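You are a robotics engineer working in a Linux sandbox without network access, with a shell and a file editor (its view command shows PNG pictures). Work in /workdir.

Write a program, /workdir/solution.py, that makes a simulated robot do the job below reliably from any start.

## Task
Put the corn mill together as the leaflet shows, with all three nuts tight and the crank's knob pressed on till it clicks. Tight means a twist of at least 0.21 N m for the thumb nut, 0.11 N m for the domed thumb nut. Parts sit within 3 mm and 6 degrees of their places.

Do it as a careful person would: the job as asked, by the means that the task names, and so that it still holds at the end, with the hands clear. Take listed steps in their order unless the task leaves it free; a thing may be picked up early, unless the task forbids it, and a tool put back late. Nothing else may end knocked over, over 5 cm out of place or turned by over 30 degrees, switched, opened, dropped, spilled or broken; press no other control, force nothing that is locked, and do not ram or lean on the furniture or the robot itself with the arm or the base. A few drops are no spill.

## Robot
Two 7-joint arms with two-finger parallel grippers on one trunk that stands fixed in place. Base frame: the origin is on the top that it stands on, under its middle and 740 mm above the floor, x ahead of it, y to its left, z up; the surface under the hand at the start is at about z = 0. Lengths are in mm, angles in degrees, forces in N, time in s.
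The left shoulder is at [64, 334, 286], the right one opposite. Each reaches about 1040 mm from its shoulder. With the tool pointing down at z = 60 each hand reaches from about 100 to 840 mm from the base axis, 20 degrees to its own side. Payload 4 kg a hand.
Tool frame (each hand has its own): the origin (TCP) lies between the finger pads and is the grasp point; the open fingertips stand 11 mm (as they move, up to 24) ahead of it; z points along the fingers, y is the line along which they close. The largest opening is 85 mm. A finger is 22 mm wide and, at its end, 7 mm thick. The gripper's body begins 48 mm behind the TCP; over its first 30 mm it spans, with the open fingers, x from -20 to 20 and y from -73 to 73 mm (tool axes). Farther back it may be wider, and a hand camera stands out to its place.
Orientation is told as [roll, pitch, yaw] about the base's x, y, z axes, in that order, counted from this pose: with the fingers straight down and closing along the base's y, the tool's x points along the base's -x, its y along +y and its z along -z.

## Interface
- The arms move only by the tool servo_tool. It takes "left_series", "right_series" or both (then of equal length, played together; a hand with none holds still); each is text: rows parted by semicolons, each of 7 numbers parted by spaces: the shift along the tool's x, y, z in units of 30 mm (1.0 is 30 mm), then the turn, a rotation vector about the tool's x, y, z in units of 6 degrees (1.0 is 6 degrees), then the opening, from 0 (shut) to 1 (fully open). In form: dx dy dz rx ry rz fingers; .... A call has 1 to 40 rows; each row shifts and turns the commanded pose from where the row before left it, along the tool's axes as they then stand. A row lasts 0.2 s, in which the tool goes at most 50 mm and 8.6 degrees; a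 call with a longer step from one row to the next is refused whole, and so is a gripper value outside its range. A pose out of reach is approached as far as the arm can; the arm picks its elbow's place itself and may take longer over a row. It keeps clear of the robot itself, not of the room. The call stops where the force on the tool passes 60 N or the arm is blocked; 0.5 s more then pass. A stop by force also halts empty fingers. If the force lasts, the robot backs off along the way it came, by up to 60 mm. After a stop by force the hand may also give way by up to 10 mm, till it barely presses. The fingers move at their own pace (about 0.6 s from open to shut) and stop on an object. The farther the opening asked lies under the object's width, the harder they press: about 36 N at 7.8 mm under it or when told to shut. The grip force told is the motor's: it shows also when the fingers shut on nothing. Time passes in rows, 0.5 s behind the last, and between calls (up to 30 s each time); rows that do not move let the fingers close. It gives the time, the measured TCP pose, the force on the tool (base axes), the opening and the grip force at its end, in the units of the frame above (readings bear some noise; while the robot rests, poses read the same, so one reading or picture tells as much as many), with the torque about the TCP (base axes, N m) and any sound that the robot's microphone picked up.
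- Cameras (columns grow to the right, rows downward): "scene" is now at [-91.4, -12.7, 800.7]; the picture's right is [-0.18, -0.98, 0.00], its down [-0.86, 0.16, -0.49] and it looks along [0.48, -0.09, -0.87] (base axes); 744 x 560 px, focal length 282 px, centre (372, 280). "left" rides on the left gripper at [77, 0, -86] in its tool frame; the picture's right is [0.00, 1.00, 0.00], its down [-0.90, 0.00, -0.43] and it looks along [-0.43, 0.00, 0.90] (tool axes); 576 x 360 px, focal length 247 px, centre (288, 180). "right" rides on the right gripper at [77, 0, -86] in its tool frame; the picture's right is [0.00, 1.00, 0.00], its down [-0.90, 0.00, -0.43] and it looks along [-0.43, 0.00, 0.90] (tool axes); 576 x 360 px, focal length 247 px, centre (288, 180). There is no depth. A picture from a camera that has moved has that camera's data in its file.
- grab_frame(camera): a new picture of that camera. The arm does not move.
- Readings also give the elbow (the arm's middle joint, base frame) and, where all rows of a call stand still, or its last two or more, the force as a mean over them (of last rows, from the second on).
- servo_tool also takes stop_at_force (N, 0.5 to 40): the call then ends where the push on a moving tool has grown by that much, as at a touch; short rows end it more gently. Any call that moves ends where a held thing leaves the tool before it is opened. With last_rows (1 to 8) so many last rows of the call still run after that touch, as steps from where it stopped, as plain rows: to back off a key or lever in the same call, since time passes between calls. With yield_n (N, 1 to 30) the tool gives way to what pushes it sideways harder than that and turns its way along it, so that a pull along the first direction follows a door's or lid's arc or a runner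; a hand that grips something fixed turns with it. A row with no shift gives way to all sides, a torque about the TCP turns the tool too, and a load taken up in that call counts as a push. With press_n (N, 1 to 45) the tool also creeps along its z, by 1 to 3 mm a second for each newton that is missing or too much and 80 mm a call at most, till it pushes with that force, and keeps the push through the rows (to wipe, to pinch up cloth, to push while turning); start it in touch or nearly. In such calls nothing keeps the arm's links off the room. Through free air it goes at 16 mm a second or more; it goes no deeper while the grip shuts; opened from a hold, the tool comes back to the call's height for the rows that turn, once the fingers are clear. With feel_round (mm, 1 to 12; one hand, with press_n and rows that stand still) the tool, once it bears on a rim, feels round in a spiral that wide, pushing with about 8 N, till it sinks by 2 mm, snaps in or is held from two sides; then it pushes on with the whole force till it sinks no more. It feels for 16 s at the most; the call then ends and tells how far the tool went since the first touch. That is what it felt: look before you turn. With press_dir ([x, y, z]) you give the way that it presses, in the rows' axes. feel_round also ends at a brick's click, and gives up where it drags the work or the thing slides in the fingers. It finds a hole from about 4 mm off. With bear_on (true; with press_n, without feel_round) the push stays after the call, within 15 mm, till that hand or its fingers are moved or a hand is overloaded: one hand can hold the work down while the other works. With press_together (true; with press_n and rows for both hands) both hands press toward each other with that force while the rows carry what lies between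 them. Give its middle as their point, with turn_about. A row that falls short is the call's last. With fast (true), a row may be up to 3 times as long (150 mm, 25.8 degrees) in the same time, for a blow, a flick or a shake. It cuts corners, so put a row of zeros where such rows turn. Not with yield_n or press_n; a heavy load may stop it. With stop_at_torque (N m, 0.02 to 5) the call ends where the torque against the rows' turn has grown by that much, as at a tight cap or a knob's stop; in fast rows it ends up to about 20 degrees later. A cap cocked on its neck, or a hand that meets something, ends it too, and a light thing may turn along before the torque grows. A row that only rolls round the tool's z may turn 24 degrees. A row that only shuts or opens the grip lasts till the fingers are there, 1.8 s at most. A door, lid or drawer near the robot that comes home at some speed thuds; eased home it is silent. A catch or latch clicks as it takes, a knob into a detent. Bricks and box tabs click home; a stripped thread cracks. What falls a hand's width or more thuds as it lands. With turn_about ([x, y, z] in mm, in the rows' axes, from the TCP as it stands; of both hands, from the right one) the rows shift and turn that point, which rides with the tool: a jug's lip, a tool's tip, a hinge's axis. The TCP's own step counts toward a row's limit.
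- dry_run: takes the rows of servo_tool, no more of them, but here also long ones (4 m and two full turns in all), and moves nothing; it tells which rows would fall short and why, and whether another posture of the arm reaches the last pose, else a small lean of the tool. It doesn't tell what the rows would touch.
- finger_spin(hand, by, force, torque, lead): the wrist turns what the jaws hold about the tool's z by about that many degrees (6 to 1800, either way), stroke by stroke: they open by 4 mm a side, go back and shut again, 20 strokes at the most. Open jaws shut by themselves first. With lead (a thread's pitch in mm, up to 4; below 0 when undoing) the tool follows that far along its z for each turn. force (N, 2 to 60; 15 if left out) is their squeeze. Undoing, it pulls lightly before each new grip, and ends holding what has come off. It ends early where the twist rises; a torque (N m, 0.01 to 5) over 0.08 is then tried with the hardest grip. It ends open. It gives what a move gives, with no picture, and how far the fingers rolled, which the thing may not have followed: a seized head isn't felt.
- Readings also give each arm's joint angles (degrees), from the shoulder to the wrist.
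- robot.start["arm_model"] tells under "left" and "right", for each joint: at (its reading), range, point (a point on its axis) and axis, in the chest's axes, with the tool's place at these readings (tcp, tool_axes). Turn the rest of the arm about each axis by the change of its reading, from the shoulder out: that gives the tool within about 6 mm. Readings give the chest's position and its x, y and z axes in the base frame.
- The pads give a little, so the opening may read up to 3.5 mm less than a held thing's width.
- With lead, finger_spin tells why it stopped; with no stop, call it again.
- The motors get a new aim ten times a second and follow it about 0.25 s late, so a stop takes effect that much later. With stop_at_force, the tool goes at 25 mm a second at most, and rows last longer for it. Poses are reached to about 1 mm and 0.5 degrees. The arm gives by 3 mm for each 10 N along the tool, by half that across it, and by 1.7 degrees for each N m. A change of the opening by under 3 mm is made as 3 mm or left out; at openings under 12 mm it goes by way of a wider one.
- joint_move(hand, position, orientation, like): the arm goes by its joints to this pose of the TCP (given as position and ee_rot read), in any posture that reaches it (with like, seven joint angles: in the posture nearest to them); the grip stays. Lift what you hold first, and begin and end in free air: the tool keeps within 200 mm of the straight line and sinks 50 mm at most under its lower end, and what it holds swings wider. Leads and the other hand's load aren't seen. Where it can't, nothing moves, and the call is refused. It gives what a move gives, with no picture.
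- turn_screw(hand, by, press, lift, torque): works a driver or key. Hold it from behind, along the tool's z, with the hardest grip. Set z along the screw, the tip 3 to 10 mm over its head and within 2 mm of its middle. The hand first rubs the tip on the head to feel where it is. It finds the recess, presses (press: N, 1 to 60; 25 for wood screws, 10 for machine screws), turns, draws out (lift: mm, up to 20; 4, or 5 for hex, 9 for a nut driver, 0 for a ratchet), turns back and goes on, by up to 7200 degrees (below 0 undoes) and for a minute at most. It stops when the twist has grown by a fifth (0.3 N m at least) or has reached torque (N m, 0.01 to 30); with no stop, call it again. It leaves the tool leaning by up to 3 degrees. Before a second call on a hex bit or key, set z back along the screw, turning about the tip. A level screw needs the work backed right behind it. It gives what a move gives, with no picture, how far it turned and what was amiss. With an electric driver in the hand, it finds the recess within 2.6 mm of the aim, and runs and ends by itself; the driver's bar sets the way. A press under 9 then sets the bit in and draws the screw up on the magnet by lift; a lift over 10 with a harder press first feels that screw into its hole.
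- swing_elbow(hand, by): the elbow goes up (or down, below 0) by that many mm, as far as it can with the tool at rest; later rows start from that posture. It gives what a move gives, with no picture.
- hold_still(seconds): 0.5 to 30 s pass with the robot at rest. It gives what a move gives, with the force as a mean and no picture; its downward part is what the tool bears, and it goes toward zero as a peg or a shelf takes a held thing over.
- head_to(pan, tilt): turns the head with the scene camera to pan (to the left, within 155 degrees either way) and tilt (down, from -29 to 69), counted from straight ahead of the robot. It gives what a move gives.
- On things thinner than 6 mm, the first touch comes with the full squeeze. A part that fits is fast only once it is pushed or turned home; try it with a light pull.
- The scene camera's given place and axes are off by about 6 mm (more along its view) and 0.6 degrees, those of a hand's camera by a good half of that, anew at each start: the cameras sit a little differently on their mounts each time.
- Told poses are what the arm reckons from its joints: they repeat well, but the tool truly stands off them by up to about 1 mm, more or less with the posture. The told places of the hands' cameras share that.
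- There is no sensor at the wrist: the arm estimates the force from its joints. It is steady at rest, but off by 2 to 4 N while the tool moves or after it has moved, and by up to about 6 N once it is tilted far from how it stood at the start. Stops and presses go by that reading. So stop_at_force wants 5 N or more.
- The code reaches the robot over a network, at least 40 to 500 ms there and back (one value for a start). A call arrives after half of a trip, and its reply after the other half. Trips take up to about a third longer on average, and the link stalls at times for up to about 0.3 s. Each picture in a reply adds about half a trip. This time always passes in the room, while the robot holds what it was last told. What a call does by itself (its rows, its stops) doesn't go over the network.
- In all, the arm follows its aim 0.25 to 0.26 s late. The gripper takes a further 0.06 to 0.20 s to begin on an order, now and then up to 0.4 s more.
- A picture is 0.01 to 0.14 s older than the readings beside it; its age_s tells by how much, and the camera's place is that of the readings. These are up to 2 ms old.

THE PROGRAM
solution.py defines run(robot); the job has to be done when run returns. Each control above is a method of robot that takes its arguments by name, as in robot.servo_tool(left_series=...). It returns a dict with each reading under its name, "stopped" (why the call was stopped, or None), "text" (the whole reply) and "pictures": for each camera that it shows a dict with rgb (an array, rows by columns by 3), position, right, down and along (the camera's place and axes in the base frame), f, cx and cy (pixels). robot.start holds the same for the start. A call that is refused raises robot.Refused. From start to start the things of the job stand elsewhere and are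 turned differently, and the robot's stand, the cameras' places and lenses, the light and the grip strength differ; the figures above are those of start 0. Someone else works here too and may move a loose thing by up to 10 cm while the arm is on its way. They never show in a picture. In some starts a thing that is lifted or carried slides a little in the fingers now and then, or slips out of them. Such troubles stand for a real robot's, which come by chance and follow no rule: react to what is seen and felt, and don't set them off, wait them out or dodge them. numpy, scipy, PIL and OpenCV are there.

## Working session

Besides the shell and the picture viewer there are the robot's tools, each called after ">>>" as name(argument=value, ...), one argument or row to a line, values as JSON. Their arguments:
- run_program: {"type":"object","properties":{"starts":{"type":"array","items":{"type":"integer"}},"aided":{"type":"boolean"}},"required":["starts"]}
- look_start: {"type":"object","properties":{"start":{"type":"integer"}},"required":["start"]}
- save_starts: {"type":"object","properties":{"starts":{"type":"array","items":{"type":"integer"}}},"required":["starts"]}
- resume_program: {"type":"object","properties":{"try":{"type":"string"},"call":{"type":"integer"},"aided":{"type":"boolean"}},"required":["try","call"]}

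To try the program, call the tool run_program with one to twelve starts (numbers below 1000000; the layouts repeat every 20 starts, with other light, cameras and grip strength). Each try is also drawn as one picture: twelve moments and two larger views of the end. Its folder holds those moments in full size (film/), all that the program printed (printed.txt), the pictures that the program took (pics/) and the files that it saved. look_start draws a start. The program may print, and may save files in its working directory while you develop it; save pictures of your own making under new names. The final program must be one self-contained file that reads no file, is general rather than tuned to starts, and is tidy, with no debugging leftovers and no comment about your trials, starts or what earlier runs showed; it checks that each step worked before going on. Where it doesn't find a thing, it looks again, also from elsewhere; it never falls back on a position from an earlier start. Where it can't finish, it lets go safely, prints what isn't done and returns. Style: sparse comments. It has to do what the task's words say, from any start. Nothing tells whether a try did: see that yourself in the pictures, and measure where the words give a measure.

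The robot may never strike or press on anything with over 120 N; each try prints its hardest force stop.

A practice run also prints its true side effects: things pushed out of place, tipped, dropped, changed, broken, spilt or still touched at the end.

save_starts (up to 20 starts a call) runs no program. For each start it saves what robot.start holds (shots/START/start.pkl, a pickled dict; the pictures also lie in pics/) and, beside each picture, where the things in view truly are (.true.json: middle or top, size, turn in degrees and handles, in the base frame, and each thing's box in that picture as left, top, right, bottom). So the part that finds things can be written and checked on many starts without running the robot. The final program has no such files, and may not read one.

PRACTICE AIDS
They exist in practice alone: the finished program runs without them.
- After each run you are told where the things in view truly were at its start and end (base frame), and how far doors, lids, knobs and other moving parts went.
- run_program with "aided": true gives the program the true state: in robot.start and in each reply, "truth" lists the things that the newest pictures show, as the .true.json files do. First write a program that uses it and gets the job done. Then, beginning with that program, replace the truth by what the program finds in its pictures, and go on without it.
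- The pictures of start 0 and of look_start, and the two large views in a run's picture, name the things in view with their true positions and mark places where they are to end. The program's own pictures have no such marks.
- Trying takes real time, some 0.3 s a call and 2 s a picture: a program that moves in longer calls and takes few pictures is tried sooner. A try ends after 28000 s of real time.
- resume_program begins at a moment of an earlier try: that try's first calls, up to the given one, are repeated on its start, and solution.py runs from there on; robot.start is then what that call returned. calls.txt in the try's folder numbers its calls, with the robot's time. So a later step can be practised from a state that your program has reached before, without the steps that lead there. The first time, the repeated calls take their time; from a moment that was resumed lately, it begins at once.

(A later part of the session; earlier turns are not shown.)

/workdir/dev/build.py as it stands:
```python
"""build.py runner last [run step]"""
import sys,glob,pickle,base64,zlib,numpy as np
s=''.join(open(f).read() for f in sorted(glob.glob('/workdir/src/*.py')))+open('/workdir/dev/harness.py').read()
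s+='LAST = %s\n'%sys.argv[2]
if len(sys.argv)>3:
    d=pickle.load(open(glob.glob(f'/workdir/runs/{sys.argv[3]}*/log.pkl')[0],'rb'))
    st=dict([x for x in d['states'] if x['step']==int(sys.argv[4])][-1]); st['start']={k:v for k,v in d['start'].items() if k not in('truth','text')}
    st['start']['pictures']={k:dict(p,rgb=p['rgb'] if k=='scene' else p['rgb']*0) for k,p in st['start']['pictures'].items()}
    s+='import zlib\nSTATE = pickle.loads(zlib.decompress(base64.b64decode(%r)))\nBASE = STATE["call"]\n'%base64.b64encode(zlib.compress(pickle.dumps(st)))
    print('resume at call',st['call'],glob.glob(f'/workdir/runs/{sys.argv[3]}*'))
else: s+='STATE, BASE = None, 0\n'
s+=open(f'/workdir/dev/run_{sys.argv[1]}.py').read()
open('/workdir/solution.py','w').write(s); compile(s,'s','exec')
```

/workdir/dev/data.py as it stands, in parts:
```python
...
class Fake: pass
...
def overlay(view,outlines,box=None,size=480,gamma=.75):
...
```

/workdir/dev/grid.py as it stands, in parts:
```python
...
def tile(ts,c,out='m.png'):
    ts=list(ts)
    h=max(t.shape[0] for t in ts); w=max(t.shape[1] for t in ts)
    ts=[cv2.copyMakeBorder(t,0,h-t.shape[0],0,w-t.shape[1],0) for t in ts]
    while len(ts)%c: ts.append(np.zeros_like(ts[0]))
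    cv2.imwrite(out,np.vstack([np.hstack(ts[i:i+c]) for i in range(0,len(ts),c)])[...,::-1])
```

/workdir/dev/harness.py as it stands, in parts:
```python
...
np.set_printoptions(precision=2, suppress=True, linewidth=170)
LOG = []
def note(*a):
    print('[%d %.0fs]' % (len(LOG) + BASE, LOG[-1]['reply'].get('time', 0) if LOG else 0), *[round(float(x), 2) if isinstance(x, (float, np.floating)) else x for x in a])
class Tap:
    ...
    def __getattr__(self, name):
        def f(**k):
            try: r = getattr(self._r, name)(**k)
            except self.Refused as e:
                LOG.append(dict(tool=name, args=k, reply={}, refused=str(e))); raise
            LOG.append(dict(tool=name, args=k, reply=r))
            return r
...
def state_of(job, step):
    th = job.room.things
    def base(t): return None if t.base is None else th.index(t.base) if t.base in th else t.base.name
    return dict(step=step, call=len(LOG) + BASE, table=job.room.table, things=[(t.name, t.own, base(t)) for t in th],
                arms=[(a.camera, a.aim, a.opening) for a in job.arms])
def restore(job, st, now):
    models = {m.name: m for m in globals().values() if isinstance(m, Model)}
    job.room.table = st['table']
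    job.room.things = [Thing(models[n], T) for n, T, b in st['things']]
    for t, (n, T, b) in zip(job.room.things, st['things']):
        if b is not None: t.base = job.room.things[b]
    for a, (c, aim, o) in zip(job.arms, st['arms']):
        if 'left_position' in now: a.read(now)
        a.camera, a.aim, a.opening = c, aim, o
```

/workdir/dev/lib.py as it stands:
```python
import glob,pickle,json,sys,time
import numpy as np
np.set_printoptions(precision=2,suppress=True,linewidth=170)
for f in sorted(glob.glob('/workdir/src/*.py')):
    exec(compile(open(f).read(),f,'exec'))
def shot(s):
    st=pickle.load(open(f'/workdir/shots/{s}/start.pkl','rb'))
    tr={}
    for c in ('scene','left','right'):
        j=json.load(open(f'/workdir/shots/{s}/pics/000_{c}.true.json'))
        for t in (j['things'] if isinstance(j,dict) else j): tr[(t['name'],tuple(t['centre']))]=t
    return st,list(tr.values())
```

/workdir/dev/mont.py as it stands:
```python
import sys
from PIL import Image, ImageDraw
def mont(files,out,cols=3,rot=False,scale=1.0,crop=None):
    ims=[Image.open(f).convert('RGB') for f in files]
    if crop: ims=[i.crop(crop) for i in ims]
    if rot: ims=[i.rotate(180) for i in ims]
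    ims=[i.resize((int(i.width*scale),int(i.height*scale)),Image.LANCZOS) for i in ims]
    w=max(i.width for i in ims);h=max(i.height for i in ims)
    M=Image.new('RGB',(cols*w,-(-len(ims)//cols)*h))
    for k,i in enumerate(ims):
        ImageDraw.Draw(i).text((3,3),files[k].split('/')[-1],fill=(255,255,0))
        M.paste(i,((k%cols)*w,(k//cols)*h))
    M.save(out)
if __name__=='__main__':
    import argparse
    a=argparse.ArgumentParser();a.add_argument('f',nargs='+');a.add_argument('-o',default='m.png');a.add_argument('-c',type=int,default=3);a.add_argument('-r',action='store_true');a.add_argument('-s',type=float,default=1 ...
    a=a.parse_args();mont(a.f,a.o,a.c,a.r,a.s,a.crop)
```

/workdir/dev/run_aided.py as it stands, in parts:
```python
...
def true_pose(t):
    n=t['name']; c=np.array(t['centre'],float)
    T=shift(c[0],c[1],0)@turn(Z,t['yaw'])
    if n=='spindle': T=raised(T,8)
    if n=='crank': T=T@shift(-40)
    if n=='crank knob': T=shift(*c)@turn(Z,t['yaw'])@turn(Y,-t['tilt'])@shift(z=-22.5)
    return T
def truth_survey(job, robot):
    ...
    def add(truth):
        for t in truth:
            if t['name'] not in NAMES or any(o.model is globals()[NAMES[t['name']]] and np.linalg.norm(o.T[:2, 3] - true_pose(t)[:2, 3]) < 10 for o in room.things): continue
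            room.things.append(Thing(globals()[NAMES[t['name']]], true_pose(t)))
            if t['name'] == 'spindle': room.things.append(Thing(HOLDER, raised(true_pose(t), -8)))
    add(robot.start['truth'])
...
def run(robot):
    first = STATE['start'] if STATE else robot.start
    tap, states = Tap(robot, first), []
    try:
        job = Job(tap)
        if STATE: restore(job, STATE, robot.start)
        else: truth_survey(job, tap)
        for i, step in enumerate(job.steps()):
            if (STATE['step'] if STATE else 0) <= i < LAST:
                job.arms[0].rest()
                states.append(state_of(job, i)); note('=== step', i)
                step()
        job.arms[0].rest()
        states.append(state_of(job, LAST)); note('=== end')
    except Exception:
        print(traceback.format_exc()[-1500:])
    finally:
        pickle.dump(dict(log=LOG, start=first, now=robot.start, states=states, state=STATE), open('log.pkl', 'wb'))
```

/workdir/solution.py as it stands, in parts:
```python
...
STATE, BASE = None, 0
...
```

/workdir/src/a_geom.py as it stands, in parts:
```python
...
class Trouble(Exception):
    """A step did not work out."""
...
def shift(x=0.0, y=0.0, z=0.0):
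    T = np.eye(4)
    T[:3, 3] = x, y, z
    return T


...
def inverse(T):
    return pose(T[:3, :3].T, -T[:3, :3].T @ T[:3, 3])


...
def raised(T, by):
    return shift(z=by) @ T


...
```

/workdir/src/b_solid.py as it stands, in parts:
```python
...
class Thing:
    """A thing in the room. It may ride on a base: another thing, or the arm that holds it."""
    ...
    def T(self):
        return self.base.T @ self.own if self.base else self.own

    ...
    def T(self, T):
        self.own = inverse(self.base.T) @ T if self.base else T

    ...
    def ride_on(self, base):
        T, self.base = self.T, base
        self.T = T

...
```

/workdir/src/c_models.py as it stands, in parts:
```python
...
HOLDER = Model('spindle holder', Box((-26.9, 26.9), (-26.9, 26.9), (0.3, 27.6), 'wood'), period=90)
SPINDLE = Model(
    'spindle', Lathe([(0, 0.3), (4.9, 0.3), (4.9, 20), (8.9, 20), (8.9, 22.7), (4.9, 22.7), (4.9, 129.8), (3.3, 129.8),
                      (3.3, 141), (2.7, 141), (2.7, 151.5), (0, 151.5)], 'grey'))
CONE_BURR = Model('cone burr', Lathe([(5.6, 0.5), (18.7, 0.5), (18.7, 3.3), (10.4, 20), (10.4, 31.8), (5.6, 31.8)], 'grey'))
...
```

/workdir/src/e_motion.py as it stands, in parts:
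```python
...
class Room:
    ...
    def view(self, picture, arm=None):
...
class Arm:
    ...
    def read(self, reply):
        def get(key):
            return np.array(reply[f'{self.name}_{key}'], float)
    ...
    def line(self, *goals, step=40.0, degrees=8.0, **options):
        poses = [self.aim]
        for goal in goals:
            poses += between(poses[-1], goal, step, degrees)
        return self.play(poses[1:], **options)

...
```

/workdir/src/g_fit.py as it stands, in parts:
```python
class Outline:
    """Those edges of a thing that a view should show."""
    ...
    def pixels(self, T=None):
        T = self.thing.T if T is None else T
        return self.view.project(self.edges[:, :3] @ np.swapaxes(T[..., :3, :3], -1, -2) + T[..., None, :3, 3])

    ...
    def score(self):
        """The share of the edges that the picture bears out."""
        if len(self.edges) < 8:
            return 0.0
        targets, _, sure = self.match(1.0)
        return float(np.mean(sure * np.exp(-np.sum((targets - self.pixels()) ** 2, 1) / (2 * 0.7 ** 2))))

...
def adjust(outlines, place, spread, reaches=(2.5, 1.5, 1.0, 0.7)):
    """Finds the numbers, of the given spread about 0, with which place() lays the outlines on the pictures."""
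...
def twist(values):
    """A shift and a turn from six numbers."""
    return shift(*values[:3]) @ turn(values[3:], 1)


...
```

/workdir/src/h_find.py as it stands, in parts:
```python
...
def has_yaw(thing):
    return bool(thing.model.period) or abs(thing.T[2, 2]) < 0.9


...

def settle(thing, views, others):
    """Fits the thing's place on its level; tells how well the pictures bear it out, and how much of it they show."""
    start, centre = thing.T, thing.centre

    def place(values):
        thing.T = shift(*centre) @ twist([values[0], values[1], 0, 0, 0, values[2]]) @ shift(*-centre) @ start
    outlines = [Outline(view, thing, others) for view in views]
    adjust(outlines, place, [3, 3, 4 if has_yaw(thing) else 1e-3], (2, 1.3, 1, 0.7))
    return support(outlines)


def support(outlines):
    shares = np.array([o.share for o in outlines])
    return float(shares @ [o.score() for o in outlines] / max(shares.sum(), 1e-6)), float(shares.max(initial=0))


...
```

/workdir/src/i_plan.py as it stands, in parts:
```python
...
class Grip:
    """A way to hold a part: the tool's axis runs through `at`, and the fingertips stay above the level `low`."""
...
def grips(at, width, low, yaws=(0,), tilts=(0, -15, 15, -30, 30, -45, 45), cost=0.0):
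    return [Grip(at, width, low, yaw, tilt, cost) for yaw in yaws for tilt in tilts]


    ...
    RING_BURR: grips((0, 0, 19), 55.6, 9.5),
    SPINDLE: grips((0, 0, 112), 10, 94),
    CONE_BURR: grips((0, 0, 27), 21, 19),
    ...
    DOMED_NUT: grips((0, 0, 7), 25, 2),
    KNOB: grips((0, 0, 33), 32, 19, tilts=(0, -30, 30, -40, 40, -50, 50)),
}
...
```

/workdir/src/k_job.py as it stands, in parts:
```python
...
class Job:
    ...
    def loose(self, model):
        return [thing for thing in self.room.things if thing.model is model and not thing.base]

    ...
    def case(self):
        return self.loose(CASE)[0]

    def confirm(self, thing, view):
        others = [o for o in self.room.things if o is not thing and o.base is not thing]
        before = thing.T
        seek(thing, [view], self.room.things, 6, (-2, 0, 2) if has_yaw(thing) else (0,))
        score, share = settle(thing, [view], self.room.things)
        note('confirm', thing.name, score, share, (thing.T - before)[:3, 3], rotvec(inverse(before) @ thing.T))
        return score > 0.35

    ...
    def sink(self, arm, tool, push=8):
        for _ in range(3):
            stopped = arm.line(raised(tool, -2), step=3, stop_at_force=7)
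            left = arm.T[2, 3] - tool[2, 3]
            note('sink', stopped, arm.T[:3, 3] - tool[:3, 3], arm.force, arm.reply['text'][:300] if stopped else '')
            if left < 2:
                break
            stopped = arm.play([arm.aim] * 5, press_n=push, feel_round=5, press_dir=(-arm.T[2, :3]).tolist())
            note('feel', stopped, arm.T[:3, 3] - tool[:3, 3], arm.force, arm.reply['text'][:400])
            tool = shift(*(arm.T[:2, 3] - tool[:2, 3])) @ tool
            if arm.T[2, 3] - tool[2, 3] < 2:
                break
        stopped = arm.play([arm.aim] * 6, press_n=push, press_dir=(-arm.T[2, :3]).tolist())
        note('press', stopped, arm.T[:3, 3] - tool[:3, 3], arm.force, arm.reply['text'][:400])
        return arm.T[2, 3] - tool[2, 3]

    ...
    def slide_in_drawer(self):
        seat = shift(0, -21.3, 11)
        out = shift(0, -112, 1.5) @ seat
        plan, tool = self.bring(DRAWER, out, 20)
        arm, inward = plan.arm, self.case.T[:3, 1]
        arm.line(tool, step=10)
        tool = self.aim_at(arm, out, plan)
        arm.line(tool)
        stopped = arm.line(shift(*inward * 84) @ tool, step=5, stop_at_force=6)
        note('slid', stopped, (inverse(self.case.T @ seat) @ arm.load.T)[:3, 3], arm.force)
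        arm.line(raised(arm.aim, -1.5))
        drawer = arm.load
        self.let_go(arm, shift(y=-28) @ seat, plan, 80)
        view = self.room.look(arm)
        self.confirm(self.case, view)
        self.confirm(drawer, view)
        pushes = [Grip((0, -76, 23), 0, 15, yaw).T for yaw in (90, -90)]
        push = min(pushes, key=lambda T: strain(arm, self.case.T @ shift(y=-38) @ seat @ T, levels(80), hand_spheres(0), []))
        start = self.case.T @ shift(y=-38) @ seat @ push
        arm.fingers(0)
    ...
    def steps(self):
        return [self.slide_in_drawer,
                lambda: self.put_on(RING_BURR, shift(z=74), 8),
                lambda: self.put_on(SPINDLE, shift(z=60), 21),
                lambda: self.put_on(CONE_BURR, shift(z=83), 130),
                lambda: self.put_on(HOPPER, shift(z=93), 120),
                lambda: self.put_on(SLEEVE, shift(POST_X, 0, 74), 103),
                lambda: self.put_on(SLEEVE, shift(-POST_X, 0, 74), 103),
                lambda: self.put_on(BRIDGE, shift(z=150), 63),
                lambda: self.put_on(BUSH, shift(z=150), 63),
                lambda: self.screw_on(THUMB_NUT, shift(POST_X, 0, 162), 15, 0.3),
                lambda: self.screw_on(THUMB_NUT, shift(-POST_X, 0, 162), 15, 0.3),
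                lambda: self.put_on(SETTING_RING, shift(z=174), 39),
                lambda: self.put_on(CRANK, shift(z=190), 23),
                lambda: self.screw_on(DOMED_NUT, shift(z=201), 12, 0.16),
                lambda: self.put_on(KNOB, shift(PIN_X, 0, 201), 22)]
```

View /workdir/runs/009_start13/film.png

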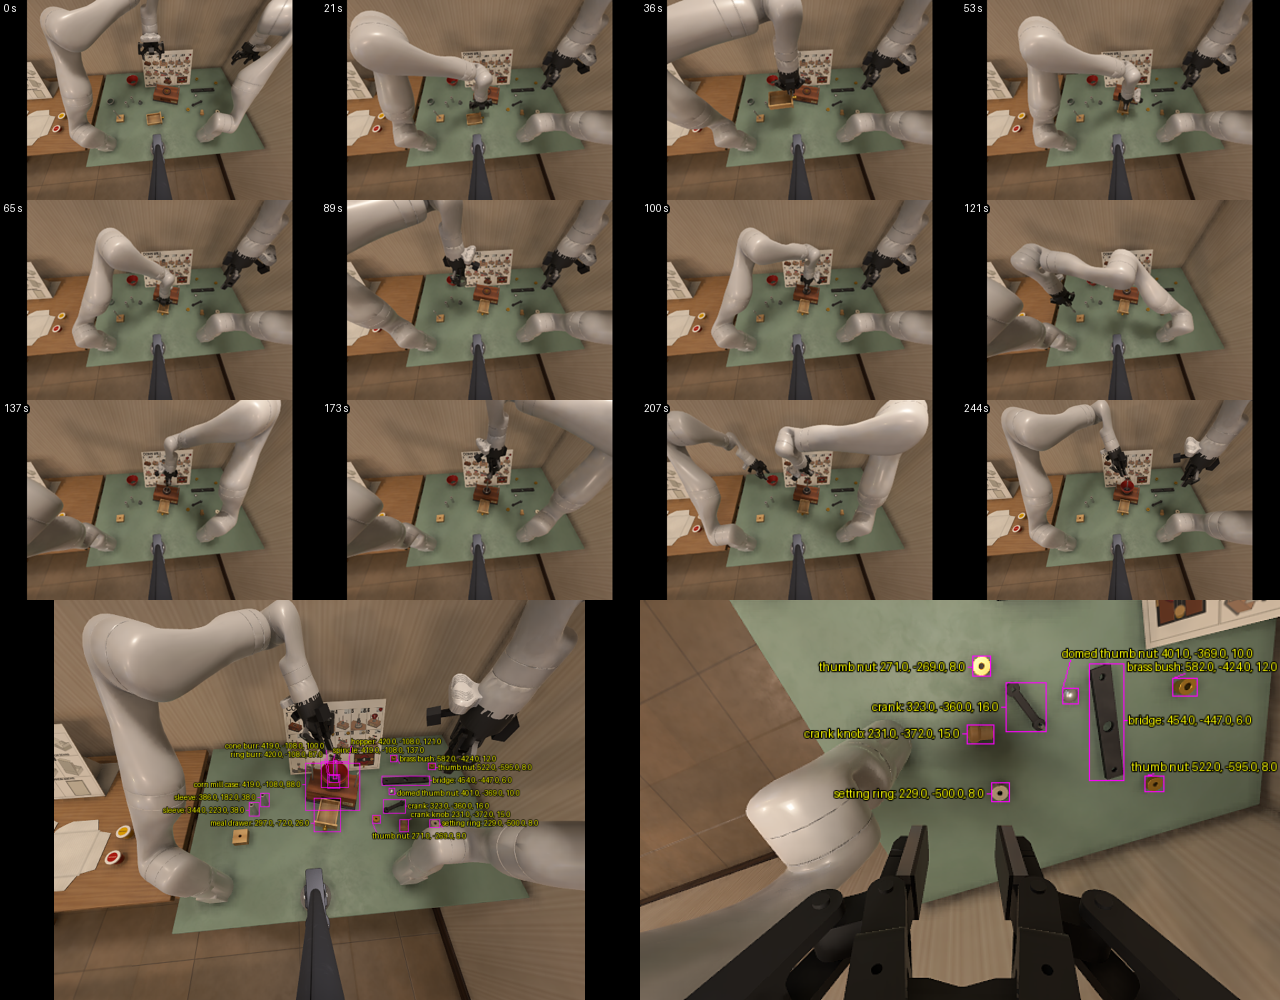

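```bash
cd /workdir && ls runs/009_start13/pics/*.png | xargs -n1 basename | tr '\n' ' '; python dev/mont.py runs/009_start13/pics/0{20,24,31,52}_left.png -c 2 -s 1.4; python - <<'E'
import pickle
d=pickle.load(open('runs/009_start13/log.pkl','rb'))
for i in (24,25,26,27): e=d['log'][i]; print(i+1,e['tool'],e['reply']['text'][:420].replace('\n',' | '))
print(d['log'][25]['reply'].keys())
E
```

```text
000_left.png 000_right.png 000_scene.png 002_left.png 004_left.png 005_right.png 008_right.png 009_scene.png 014_left.png 025_left.png 027_left.png 029_left.png 037_left.png 049_left.png 054_left.png 064_left.png 066_left.png 075_left.png 081_right.png 092_right.png 094_right.png 102_right.png 108_right.png 118_right.png 120_right.png 129_right.png 134_left.png 144_left.png 146_left.png 155_left.png 25 servo_tool time: 46.7 | left_position: [244.8, -77.3, 65.9] | left_ee_rot: [0.1, -0.1, 73.0] | left_contact_force: [-0.6, -2.0, 1.5] | left_wrist_torque: [0.19, -0.3, 0.15] | left_finger_gap: 8.0 | left_finger_force: 28.5 | left_joint angles: [64.1, 37.0, -2.0, 104.6, 1.9, 38.5, 39.9] | left_elbow: [176.1, 105.0, 621.9] | right_position: [209.7, -328.6, 431.5] | right_ee_rot: [-0.1, -0.2, 60.0] | right_contact_force: [1.8, 0.0, -1.6] | right_wrist_tor
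26 servo_tool time: 48.0 | left_position: [251.9, -79.6, 65.7] | left_ee_rot: [0.2, 0.0, 73.3] | left_contact_force: [-2.2, 0.0, 1.1] | left_wrist_torque: [-0.06, -0.23, 0.01] | left_finger_gap: 8.0 | left_finger_force: 29.0 | left_joint angles: [63.2, 37.5, -2.1, 103.6, 1.9, 39.1, 40.3] | left_elbow: [180.0, 104.0, 620.0] | right_position: [209.7, -328.6, 431.5] | right_ee_rot: [-0.1, -0.2, 60.0] | right_contact_force: [1.7, 0.0, -1.7] | right_wrist_tor
27 servo_tool time: 48.7 | left_position: [251.7, -79.7, 65.0] | left_ee_rot: [-0.2, -0.1, 73.3] | left_contact_force: [-2.5, 1.1, 1.4] | left_wrist_torque: [-0.19, -0.26, 0.05] | left_finger_gap: 8.0 | left_finger_force: 28.7 | left_joint angles: [63.7, 37.5, -1.8, 103.9, 2.1, 38.6, 39.8] | left_elbow: [178.0, 103.0, 620.2] | right_position: [209.7, -328.6, 431.5] | right_ee_rot: [-0.1, -0.2, 60.0] | right_contact_force: [1.8, 0.0, -1.8] | right_wrist_t
28 servo_tool time: 49.7 | left_position: [252.1, -79.7, 64.9] | left_ee_rot: [-0.2, -0.1, 73.3] | left_contact_force: [-2.6, -1.5, 2.5] | left_mean force: [-2.32, -0.7, 2.23] | left_wrist_torque: [0.04, -0.5, 0.07] | left_finger_gap: 19.2 | left_finger_force: 0.1 | left_joint angles: [63.7, 37.5, -1.8, 103.9, 2.2, 38.6, 39.9] | left_elbow: [178.0, 103.0, 620.2] | right_position: [209.7, -328.6, 431.5] | right_ee_rot: [-0.1, -0.2, 60.0] | right_contact_f
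dict_keys(['stopped', 'text', 'time', 'left_position', 'left_ee_rot', 'left_contact_force', 'left_wrist_torque', 'left_finger_gap', 'left_finger_force', 'left_joint angles', 'left_elbow', 'right_position', 'right_ee_rot', 'right_contact_force', 'right_wrist_torque', 'right_finger_gap', 'right_finger_force', 'right_joint angles', 'right_elbow', "left joints allow a turn about the tool's z of", 'chest position', 'chest axes', 'head pan, tilt', 'stopped in row 3 (left hand)', 'truth', 'pictures'])Traceback (most recent call last):
  File "/workdir/dev/mont.py", line 17, in <module>
    a=a.parse_args();mont(a.f,a.o,a.c,a.r,a.s,a.crop)
                     ~~~~^^^^^^^^^^^^^^^^^^^^^^^^^^^^
  File "/workdir/dev/mont.py", line 4, in mont
    ims=[Image.open(f).convert('RGB') for f in files]
         ~~~~~~~~~~^^^
    fp = builtins.open(filename, "rb")
FileNotFoundError: [Errno 2] No such file or directory: 'runs/009_start13/pics/020_left.png'
```

View /workdir/m.png

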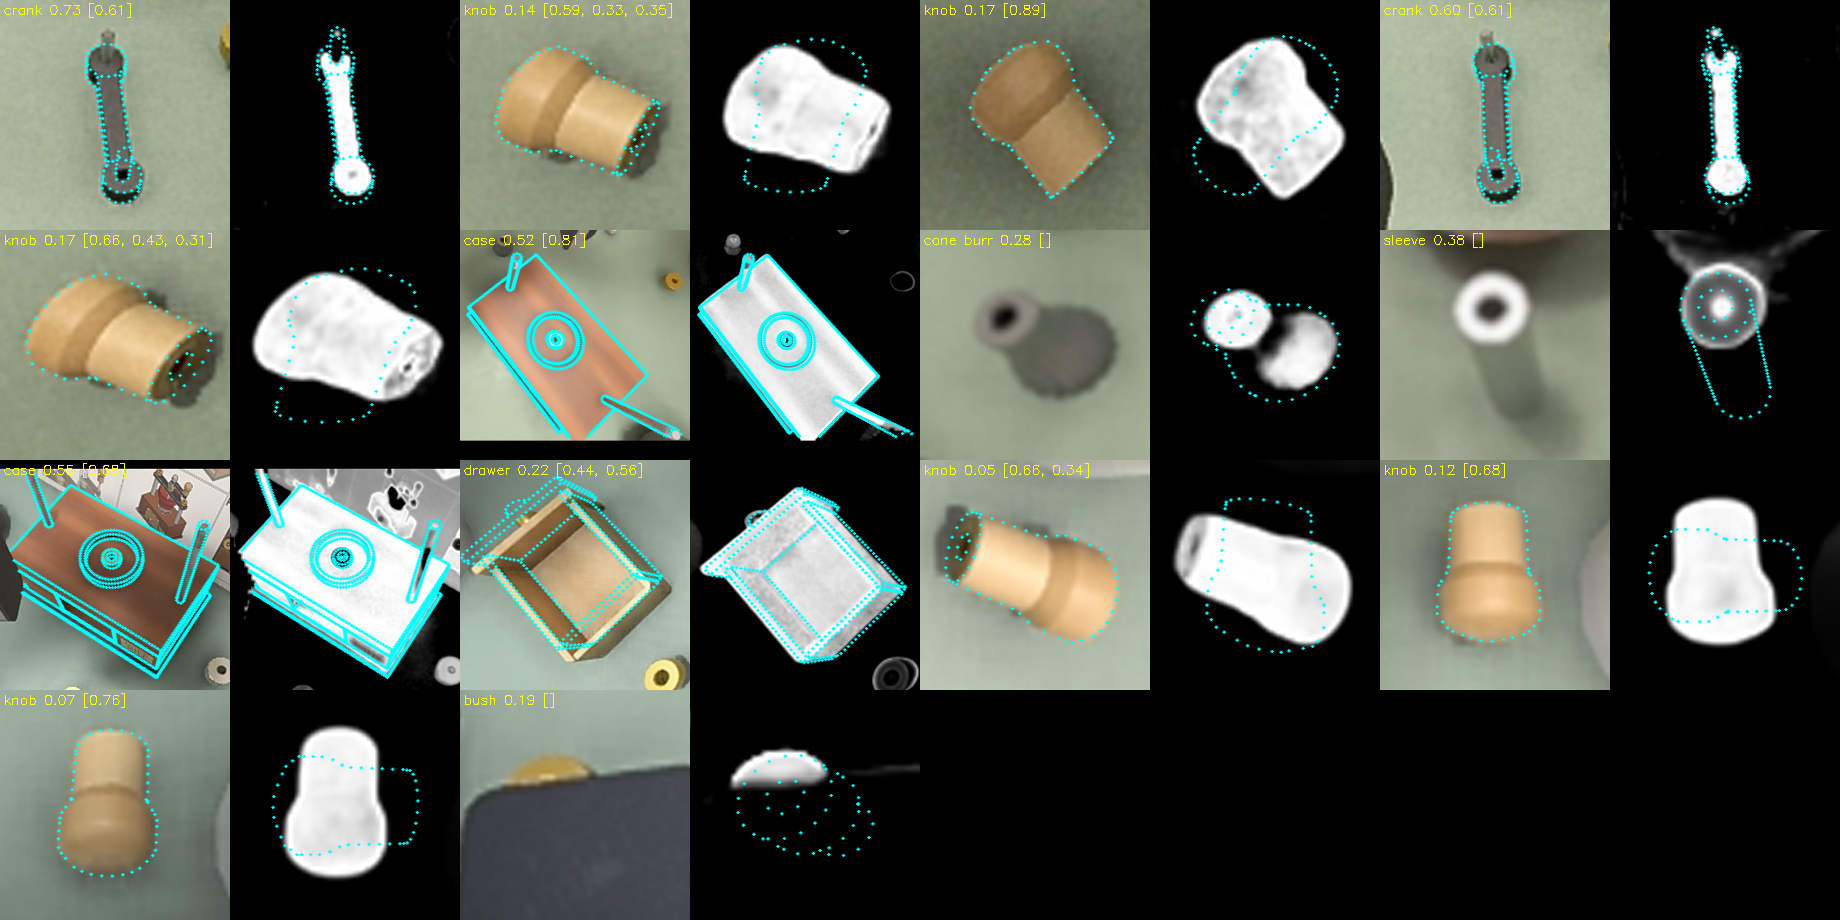

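```bash
cd /workdir && python dev/mont.py runs/009_start13/pics/0{25,29,37,49}_left.png -c 2 -s 1.4; sed -n '18,32p' runs/009_start13/calls.txt; tail -1 runs/009_start13/calls.txt; python - <<'E'
import pickle
d=pickle.load(open('runs/009_start13/log.pkl','rb'))
print(d['log'][25]['reply']['text'][-700:]); print(d['log'][25]['reply']['truth'], d['log'][25]['reply']['pictures'])
print([ (t['name'],t['centre'],t['yaw'],t['tilt']) for t in d['log'][23]['reply']['truth']])
E
```

```text
18 36.4 s joint_move
19 42.6 s joint_move
20 42.6 s grab_frame
21 44.0 s servo_tool
22 44.1 s grab_frame
23 45.6 s servo_tool
24 45.6 s grab_frame
25 46.7 s servo_tool
26 48.0 s servo_tool
27 48.7 s servo_tool
28 49.7 s servo_tool
29 50.9 s servo_tool
30 52.0 s servo_tool
31 52.1 s grab_frame
32 53.4 s servo_tool
130 243.5 s hold_still
.9, 39.1, 40.3]
left_elbow: [180.0, 104.0, 620.0]
right_position: [209.7, -328.6, 431.5]
right_ee_rot: [-0.1, -0.2, 60.0]
right_contact_force: [1.7, 0.0, -1.7]
right_wrist_torque: [0.18, 0.29, 0.08]
right_finger_gap: 85.2
right_finger_force: 0.1
right_joint angles: [1.5, -22.2, 0.9, 100.2, 0.2, 101.8, -120.6]
right_elbow: [-99.2, -339.9, 674.9]
left joints allow a turn about the tool's z of: [190.0, -260.0]
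chest position: [-0.1, -0.1, 285.7]
chest axes: [[1.0, 0.0, 0.0], [0.0, 1.0, 0.0], [0.0, 0.0, 1.0]]
head pan, tilt: [-5.0, 59.1]
stopped in row 3 (left hand): the force on the tool changed by as much as was asked; the commanded pose now lies on the row's line, as far along as the tool got
[{'name': 'corn mill case', 'centre': [419.0, -108.0, 88.0], 'size': [216.0, 136.0, 176.0], 'yaw': -107.0, 'tilt': 0, 'foot_top_z': [0.0, 176.0]}, {'name': 'meal drawer', 'centre': [299.0, -72.0, 33.0], 'size': [92.0, 131.0, 44.0], 'yaw': -107.0, 'tilt': 0, 'foot_top_z': [10.0, 55.0]}, {'name': 'ring burr', 'centre': [397.0, 368.0, 13.0], 'size': [56.0, 56.0, 26.0], 'yaw': -90.0, 'tilt': 0, 'foot_top_z': [0.0, 26.0]}, {'name': 'spindle', 'centre': [238.0, 271.0, 84.0], 'size': [18.0, 18.0, 152.0], 'yaw': -89.0, 'tilt': 0, 'foot_top_z': [8.0, 160.0]}, {'name': 'cone burr', 'centre': [371.0, 120.0, 16.0], 'size': [38.0, 38.0, 32.0], 'yaw': 46.0, 'tilt': 0, 'foot_top_z': [0.0, 32.0]}, {'name': 'hopper', 'centre': [596.0, 187.0, 29.0], 'size': [106.0, 106.0, 57.0], 'yaw': 127.0, 'tilt': 0, 'foot_top_z': [0.0, 57.0]}, {'name': 'bridge', 'centre': [454.0, -447.0, 6.0], 'size': [210.0, 32.0, 12.0], 'yaw': -91.0, 'tilt': 0, 'foot_top_z': [0.0, 12.0]}, {'name': 'brass bush', 'centre': [582.0, -424.0, 12.0], 'size': [27.0, 27.0, 24.0], 'yaw': 134.0, 'tilt': 0, 'foot_top_z': [0.0, 24.0]}, {'name': 'setting ring', 'centre': [229.0, -500.0, 8.0], 'size': [34.0, 34.0, 16.0], 'yaw': -37.0, 'tilt': 0, 'foot_top_z': [0.0, 16.0]}, {'name': 'crank', 'centre': [323.0, -360.0, 16.0], 'size': [103.0, 23.0, 32.0], 'yaw': -70.0, 'tilt': 0, 'foot_top_z': [0.0, 32.0]}, {'name': 'sleeve', 'centre': [386.0, 182.0, 38.0], 'size': [20.0, 19.0, 76.0], 'yaw': -113.0, 'tilt': 0, 'foot_top_z': [0.0, 76.0]}, {'name': 'sleeve',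 'centre': [344.0, 223.0, 38.0], 'size': [20.0, 19.0, 76.0], 'yaw': -53.0, 'tilt': 0, 'foot_top_z': [0.0, 76.0]}, {'name': 'thumb nut', 'centre': [271.0, -269.0, 8.0], 'size': [30.0, 30.0, 15.0], 'yaw': -2.0, 'tilt': 0, 'foot_top_z': [0.0, 15.0]}, {'name': 'thumb nut', 'centre': [522.0, -595.0, 8.0], 'size': [30.0, 30.0, 15.0], 'yaw': 22.0, 'tilt': 0, 'foot_top_z': [0.0, 15.0]}, {'name': 'domed thumb nut', 'centre': [401.0, -369.0, 10.0], 'size': [25.0, 25.0, 19.0], 'yaw': -121.0, 'tilt': 0, 'foot_top_z': [0.0, 19.0]}, {'name': 'crank knob', 'centre': [231.0, -372.0, 15.0], 'size': [32.0, 32.0, 45.0], 'yaw': -18.0, 'tilt': 83, 'foot_top_z': [-4.0, 34.0]}] {}
[('corn mill case', [419.0, -108.0, 88.0], -107.0, 0), ('meal drawer', [292.0, -71.0, 33.0], -107.0, 0), ('ring burr', [397.0, 368.0, 13.0], -90.0, 0), ('spindle', [238.0, 271.0, 84.0], -89.0, 0), ('cone burr', [371.0, 120.0, 16.0], 46.0, 0), ('hopper', [596.0, 187.0, 29.0], 127.0, 0), ('bridge', [454.0, -447.0, 6.0], -91.0, 0), ('brass bush', [582.0, -424.0, 12.0], 134.0, 0), ('setting ring', [229.0, -500.0, 8.0], -37.0, 0), ('crank', [323.0, -360.0, 16.0], -70.0, 0), ('sleeve', [386.0, 182.0, 38.0], -113.0, 0), ('sleeve', [344.0, 223.0, 38.0], -53.0, 0), ('thumb nut', [271.0, -269.0, 8.0], -2.0, 0), ('thumb nut', [522.0, -595.0, 8.0], 22.0, 0), ('domed thumb nut', [401.0, -369.0, 10.0], -121.0, 0), ('crank knob', [231.0, -372.0, 15.0], -18.0, 83)]
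```

View /workdir/m.png

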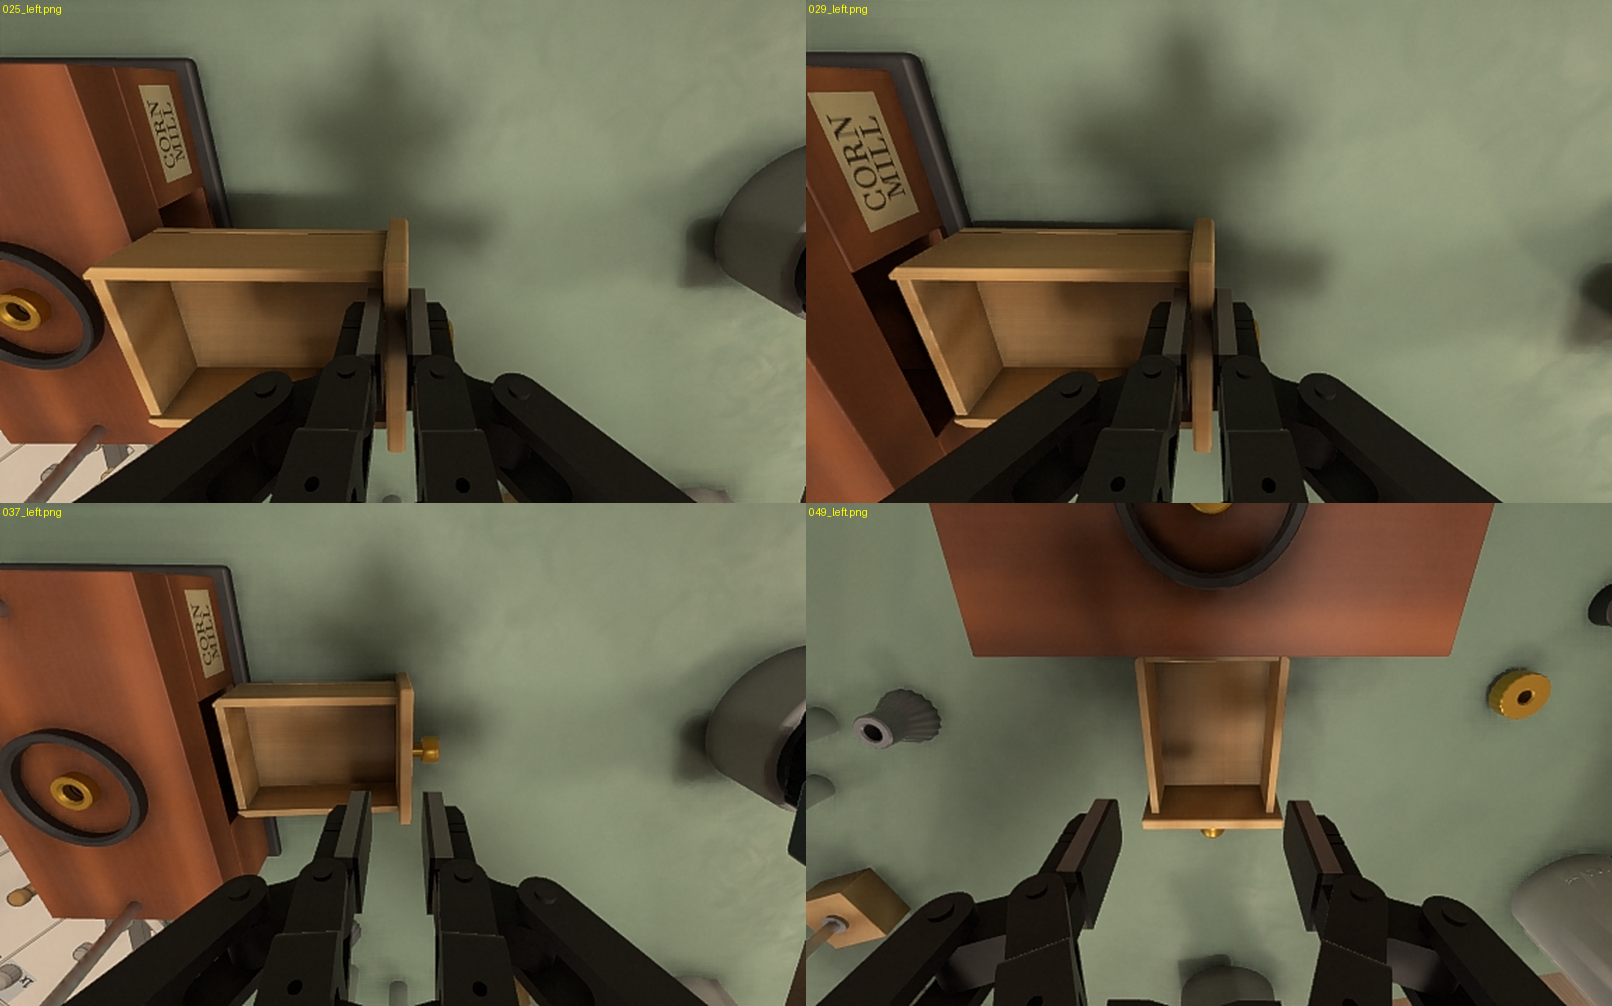

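```bash
cd /workdir && cat > dev/logs.py <<'E'
exec(open('/workdir/dev/data.py').read())
exec(open('/workdir/dev/harness.py').read()); BASE=0
class Run:
    def __init__(self,name):
        self.dir=glob.glob(f'/workdir/runs/{name}*')[0]
        self.d=pickle.load(open(self.dir+'/log.pkl','rb')); self.log=self.d['log']
        self.base=self.d['state']['call'] if self.d.get('state') else 0
        r=Fake(); r.start=self.d['start']; self.job=Job(r); self.room=self.job.room
    def looks(self): return [i+1+self.base for i,e in enumerate(self.log) if e['tool']=='grab_frame']
    def at(self,call,after=False):
        """restores the state before the given grab_frame call (or after its fits); gives its view"""
        i=call-1-self.base; e=self.log[i]
        now=next((x['reply'] for x in self.log[i::-1] if 'left_position' in x['reply']),self.d['now'])
        st=(self.log[min(i+1,len(self.log)-1)] if after else e).get('state') or [s for s in self.d['states'] if s['call']<=call or s is self.d['states'][0]][-1]
        restore(self.job,st,now)
        name=e['args']['camera']; arm={a.name:a for a in self.job.arms}.get(name)
        self.truth=e['reply'].get('truth') or []
        return self.room.view(e['reply']['pictures'][name],arm)
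    def thing(self,name,k=0): return [t for t in self.room.things if t.name==name][k]
E
python - <<'E'
p='/workdir/dev/harness.py'; s=open(p).read()
s=s.replace("""            try: r = getattr(self._r, name)(**k)""","""            t0, st = time.time(), JOB and state_of(JOB[0], -1)
            try: r = getattr(self._r, name)(**k)""").replace("LOG.append(dict(tool=name, args=k, reply=r))","LOG.append(dict(tool=name, args=k, reply=r, state=st, wall=(t0, time.time())))").replace("LOG = []","LOG, JOB = [], []")
s=s.replace("if b is not None: t.base = job.room.things[b]","if b is not None: t.base = job.room.things[b] if isinstance(b, int) else job.arms[b == 'right']")
s=s.replace("        a.camera, a.aim, a.opening = c, aim, o","        a.camera, a.aim, a.opening = c, aim, o\n        a.load = next((t for t in job.room.things if t.base is a), None)")
s=s.replace("LOG[-1]['reply'].get('time', 0) if LOG else 0","next((e['reply']['time'] for e in LOG[::-1] if 'time' in e['reply']), 0)")
open(p,'w').write(s)
p='/workdir/dev/run_aided.py'; s=open(p).read()
s=s.replace("job = Job(tap)\n","job = Job(tap); JOB.append(job)\n")
open(p,'w').write(s)
E
cat > /tmp/a.py <<'E'
exec(open('dev/logs.py').read())
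R=Run('009'); ims=[]
v=R.at(66); sp=R.thing('spindle'); h=R.thing('spindle holder')
print(settle(h,[v],R.room.things),h.T[:3,3],sp.T[:3,3])
sp.T=raised(h.T,8); o=Outline(v,sp,R.room.things); print(o.score())
px=o.pixels(); box=(px.min(0)-25,px.max(0)+25)
ims+= [overlay(v,[],box,600),overlay(v,[o,Outline(v,h,R.room.things)],box,600)]
v=R.at(76); a=R.job.arms[1]; sp=R.thing('spindle'); t=[t for t in R.truth if t['name']=='spindle'][0]; print(t, a.T)
sp.T=shift(*(np.array(t['centre'])-[0,0,76])); o=Outline(v,sp); px=o.pixels(); box=(px.min(0)-25,px.max(0)+25)
ims+= [overlay(v,[],box,600),overlay(v,[o],box,600)]
tile(ims,2)
E
export OMP_NUM_THREADS=1 OPENBLAS_NUM_THREADS=1; python /tmp/a.py
```

```text
(0.8706741913177997, 0.9545454545454546) [237.72 271.06   0.  ] [238. 271.   8.]
0.6519367613823486
{'name': 'spindle', 'centre': [419.0, -111.0, 161.0], 'size': [18.0, 18.0, 152.0], 'yaw': -17.0, 'tilt': 1, 'foot_top_z': [85.0, 237.0]} [[   0.04    1.      0.    418.9 ]
 [   1.     -0.04    0.02 -106.  ]
 [   0.02    0.     -1.    203.6 ]
 [   0.      0.      0.      1.  ]]
```

View /workdir/m.png

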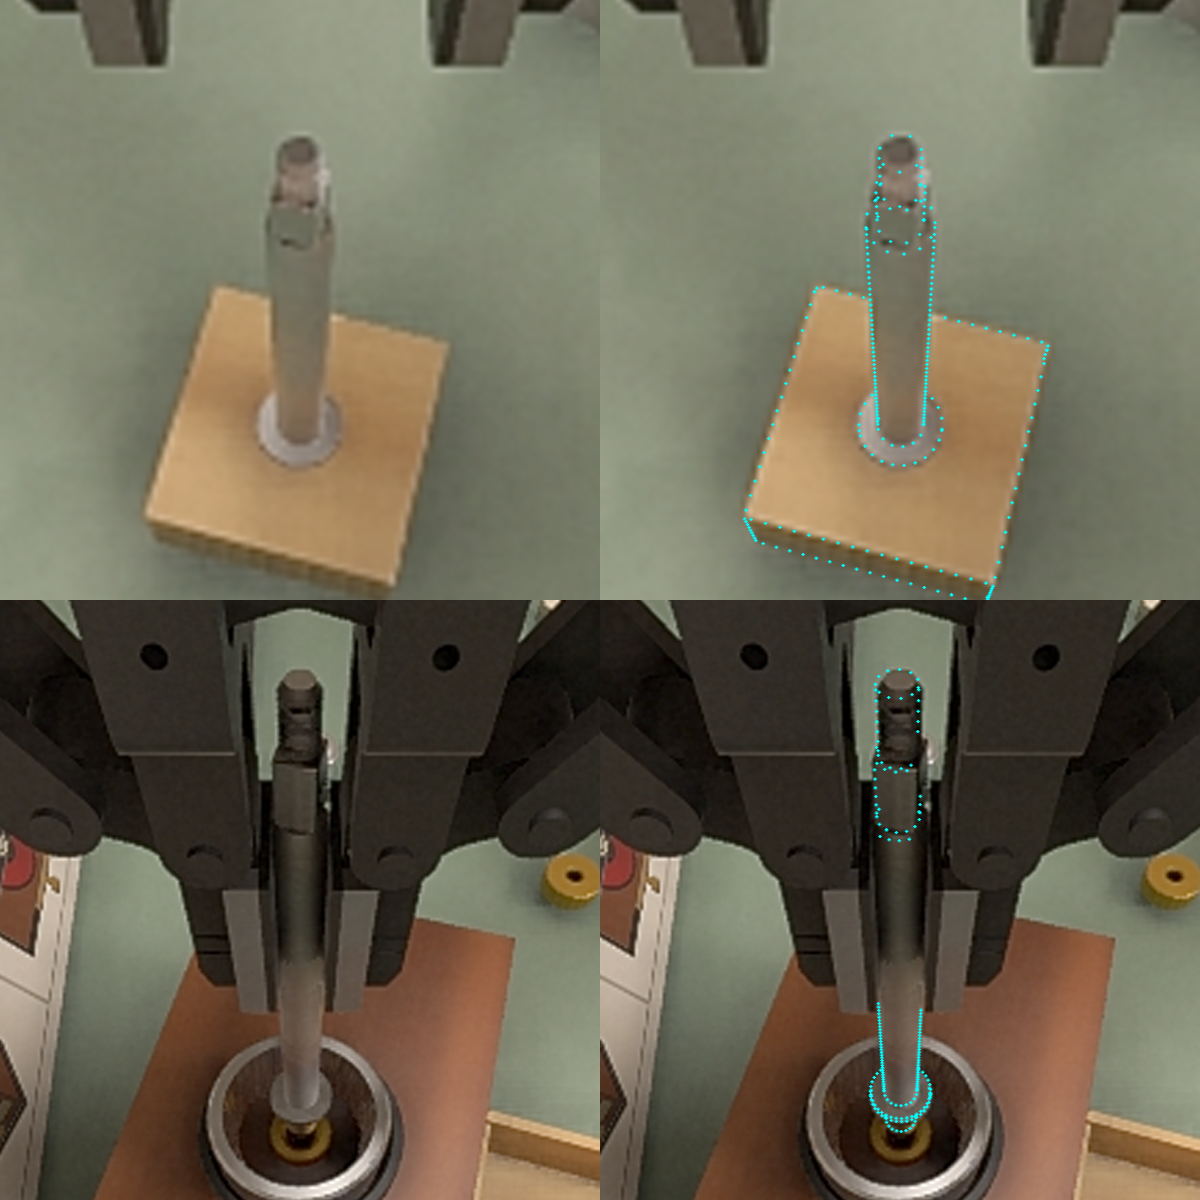

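```bash
cd /workdir && python - <<'E'
import pickle
d=pickle.load(open('runs/009_start13/log.pkl','rb'))
for i in (56,61,78,83,101,106,124,129):
    e=d['log'][i]; print(i+1,[(t['name'][:6],t['centre'],t['yaw'],t['tilt'],t['foot_top_z']) for t in e['reply']['truth'] if abs(t['centre'][0]-419)<10 and abs(t['centre'][1]+108)<10 and t['name'][:4]!='corn'])
print({k for e in d['log'] for k in e['reply']})
for i,e in enumerate(d['log']):
    t=e['reply'].get('text','')
    extra=[l for l in t.split('\n') if not l.startswith(('time','left_','right_','chest','head','left j','right j'))]
    if extra and e['tool']!='grab_frame': print(i+1,e['tool'],[x[:150] for x in extra])
E
```

```text
57 [('ring b', [420.0, -108.0, 87.0], 133.0, 0, [74.0, 100.0])]
62 [('ring b', [420.0, -108.0, 87.0], 133.0, 0, [74.0, 100.0])]
79 [('ring b', [420.0, -108.0, 87.0], 133.0, 0, [74.0, 100.0]), ('spindl', [419.0, -110.0, 137.0], -17.0, 1, [61.0, 213.0])]
84 [('ring b', [420.0, -108.0, 87.0], 133.0, 0, [74.0, 100.0]), ('spindl', [419.0, -108.0, 137.0], -17.0, 0, [61.0, 213.0])]
102 [('ring b', [420.0, -108.0, 87.0], 133.0, 0, [74.0, 100.0]), ('spindl', [419.0, -108.0, 137.0], -16.0, 0, [61.0, 213.0]), ('cone b', [419.0, -108.0, 100.0], -152.0, 0, [84.0, 116.0])]
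107 [('ring b', [420.0, -108.0, 87.0], 133.0, 0, [74.0, 100.0]), ('spindl', [419.0, -108.0, 137.0], -16.0, 0, [61.0, 213.0]), ('cone b', [419.0, -108.0, 100.0], -152.0, 0, [84.0, 116.0])]
125 [('ring b', [420.0, -108.0, 87.0], 133.0, 0, [74.0, 100.0]), ('spindl', [419.0, -108.0, 137.0], -16.0, 0, [61.0, 213.0]), ('cone b', [419.0, -108.0, 100.0], -152.0, 0, [84.0, 116.0]), ('hopper', [420.0, -108.0, 122.0], 90.0, 2, [91.0, 153.0])]
130 [('ring b', [420.0, -108.0, 87.0], 133.0, 0, [74.0, 100.0]), ('spindl', [419.0, -108.0, 137.0], -16.0, 0, [61.0, 213.0]), ('cone b', [419.0, -108.0, 100.0], -152.0, 0, [84.0, 116.0]), ('hopper', [420.0, -108.0, 121.0], 90.0, 0, [93.0, 150.0])]
{'right_joint angles', "right joints allow a turn about the tool's z of", 'right_mean force', 'right_ee_rot', 'chest axes', 'left_wrist_torque', 'left_joint angles', 'left_mean force', 'right_contact_force', 'head pan, tilt', 'stopped', 'left_ee_rot', 'left_position', 'chest position', 'taken', 'time', "left joints allow a turn about the tool's z of", 'stopped in row 3 (left hand)', 'right_position', 'pictures', 'right_finger_force', 'right_finger_gap', 'left_contact_force', 'right_wrist_torque', 'text', 'stopped in row 2 (left hand)', 'right_elbow', 'left_elbow', 'stopped in row 9 (right hand)', 'left_finger_force', 'left_finger_gap', 'truth'}
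26 servo_tool ["stopped in row 3 (left hand): the force on the tool changed by as much as was asked; the commanded pose now lies on the row's line, as far along as th"]
78 servo_tool ["stopped in row 9 (right hand): the force on the tool changed by as much as was asked; the commanded pose now lies on the row's line, as far along as t"]
124 servo_tool ["stopped in row 2 (left hand): the force on the tool changed by as much as was asked; the commanded pose now lies on the row's line, as far along as th"]
```

```bash
cd /workdir && python - <<'E'
p='src/h_find.py'; s=open(p).read()
a=s.index('def settle('); b=s.index('def support(')
s=s[:a]+'''def settle(thing, views, others):
    """Fits the thing's place on its level; tells how well the pictures bear it out, and how much of it they show."""
    start, centre = thing.T, thing.centre

    def place(values):
        thing.T = shift(*centre) @ twist([values[0], values[1], 0, 0, 0, values[2]]) @ shift(*-centre) @ start
    outlines = [Outline(view, thing, others) for view in views]
    adjust(outlines, place, [3, 3, 4 if has_yaw(thing) else 1e-3], (2, 1.3, 1, 0.7))
    return support(outlines)


'''+s[b:]
open(p,'w').write(s)
p='src/c_models.py'; s=open(p).read()
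s=s.replace("(0, 151.5)], 'grey'))","(0, 151.5)], 'grey'), period=90)")
open(p,'w').write(s)
p='src/i_plan.py'; s=open(p).read()
s=s.replace("SPINDLE: grips((0, 0, 112), 10, 94),","SPINDLE: grips((0, 0, 112), 10, 94, (0, 30, 60)),")
s=s.replace("KNOB: grips((0, 0, 33), 32, 19, tilts=(0, -30, 30, -40, 40, -50, 50)),","KNOB: [Grip((0, 0, 33), 32, 33 - 8 * math.cos(math.radians(t)) - 11 * math.sin(math.radians(abs(t))), 0, t)\n           for t in (30, 40, -40, 50, -50, 60, -60, 70, -70, 83, -83)],")
open(p,'w').write(s)
p='src/k_job.py'; s=open(p).read()
s=s.replace("if thing.model is model and not thing.base]","if thing.model is model and (not thing.base or thing.base.model is HOLDER)]")
s=s.replace("        others = [o for o in self.room.things if o is not thing and o.base is not thing]\n","        thing = thing.base if thing.model is SPINDLE else thing\n")
s=s.replace("out = shift(0, -112, 1.5) @ seat","out = shift(0, -112, 3.5) @ seat")
a=s.index("        stopped = arm.line(shift(*inward * 84)"); b=s.index("        drawer = arm.load")
s=s[:a]+'''        for side, up in (0, 0), (0, 1.5), (0, -2), (1.5, 0), (-1.5, 0):
            mouth = shift(*self.case.T[:3, :3] @ [side, 0, up]) @ tool
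            arm.line(mouth)
            stopped = arm.line(shift(*inward * 22) @ mouth, step=2.5, stop_at_force=6)
            note('mouth', stopped, (inverse(self.case.T @ seat) @ arm.load.T)[:3, 3], arm.force)
            if not stopped:
                break
        else:
            raise Trouble('the drawer does not enter')
        stopped = arm.line(shift(*inward * 84) @ raised(tool, -1), step=5, stop_at_force=8)
        note('slid', stopped, (inverse(self.case.T @ seat) @ arm.load.T)[:3, 3], arm.force)
'''+s[b:]
s=s.replace("SPINDLE, shift(z=60), 21","SPINDLE, shift(z=61), 21").replace("CONE_BURR, shift(z=83)","CONE_BURR, shift(z=84)")
s=s.replace("step=3, stop_at_force=7)","step=3, stop_at_force=7)")
open(p,'w').write(s)
p='dev/run_aided.py'; s=open(p).read()
s=s.replace("room.things.append(Thing(HOLDER, raised(true_pose(t), -8)))","room.things.append(Thing(HOLDER, raised(true_pose(t), -8))); room.things[-2].ride_on(room.things[-1])")
open(p,'w').write(s)
E
python dev/build.py aided 1
```

```text
(no output)
```

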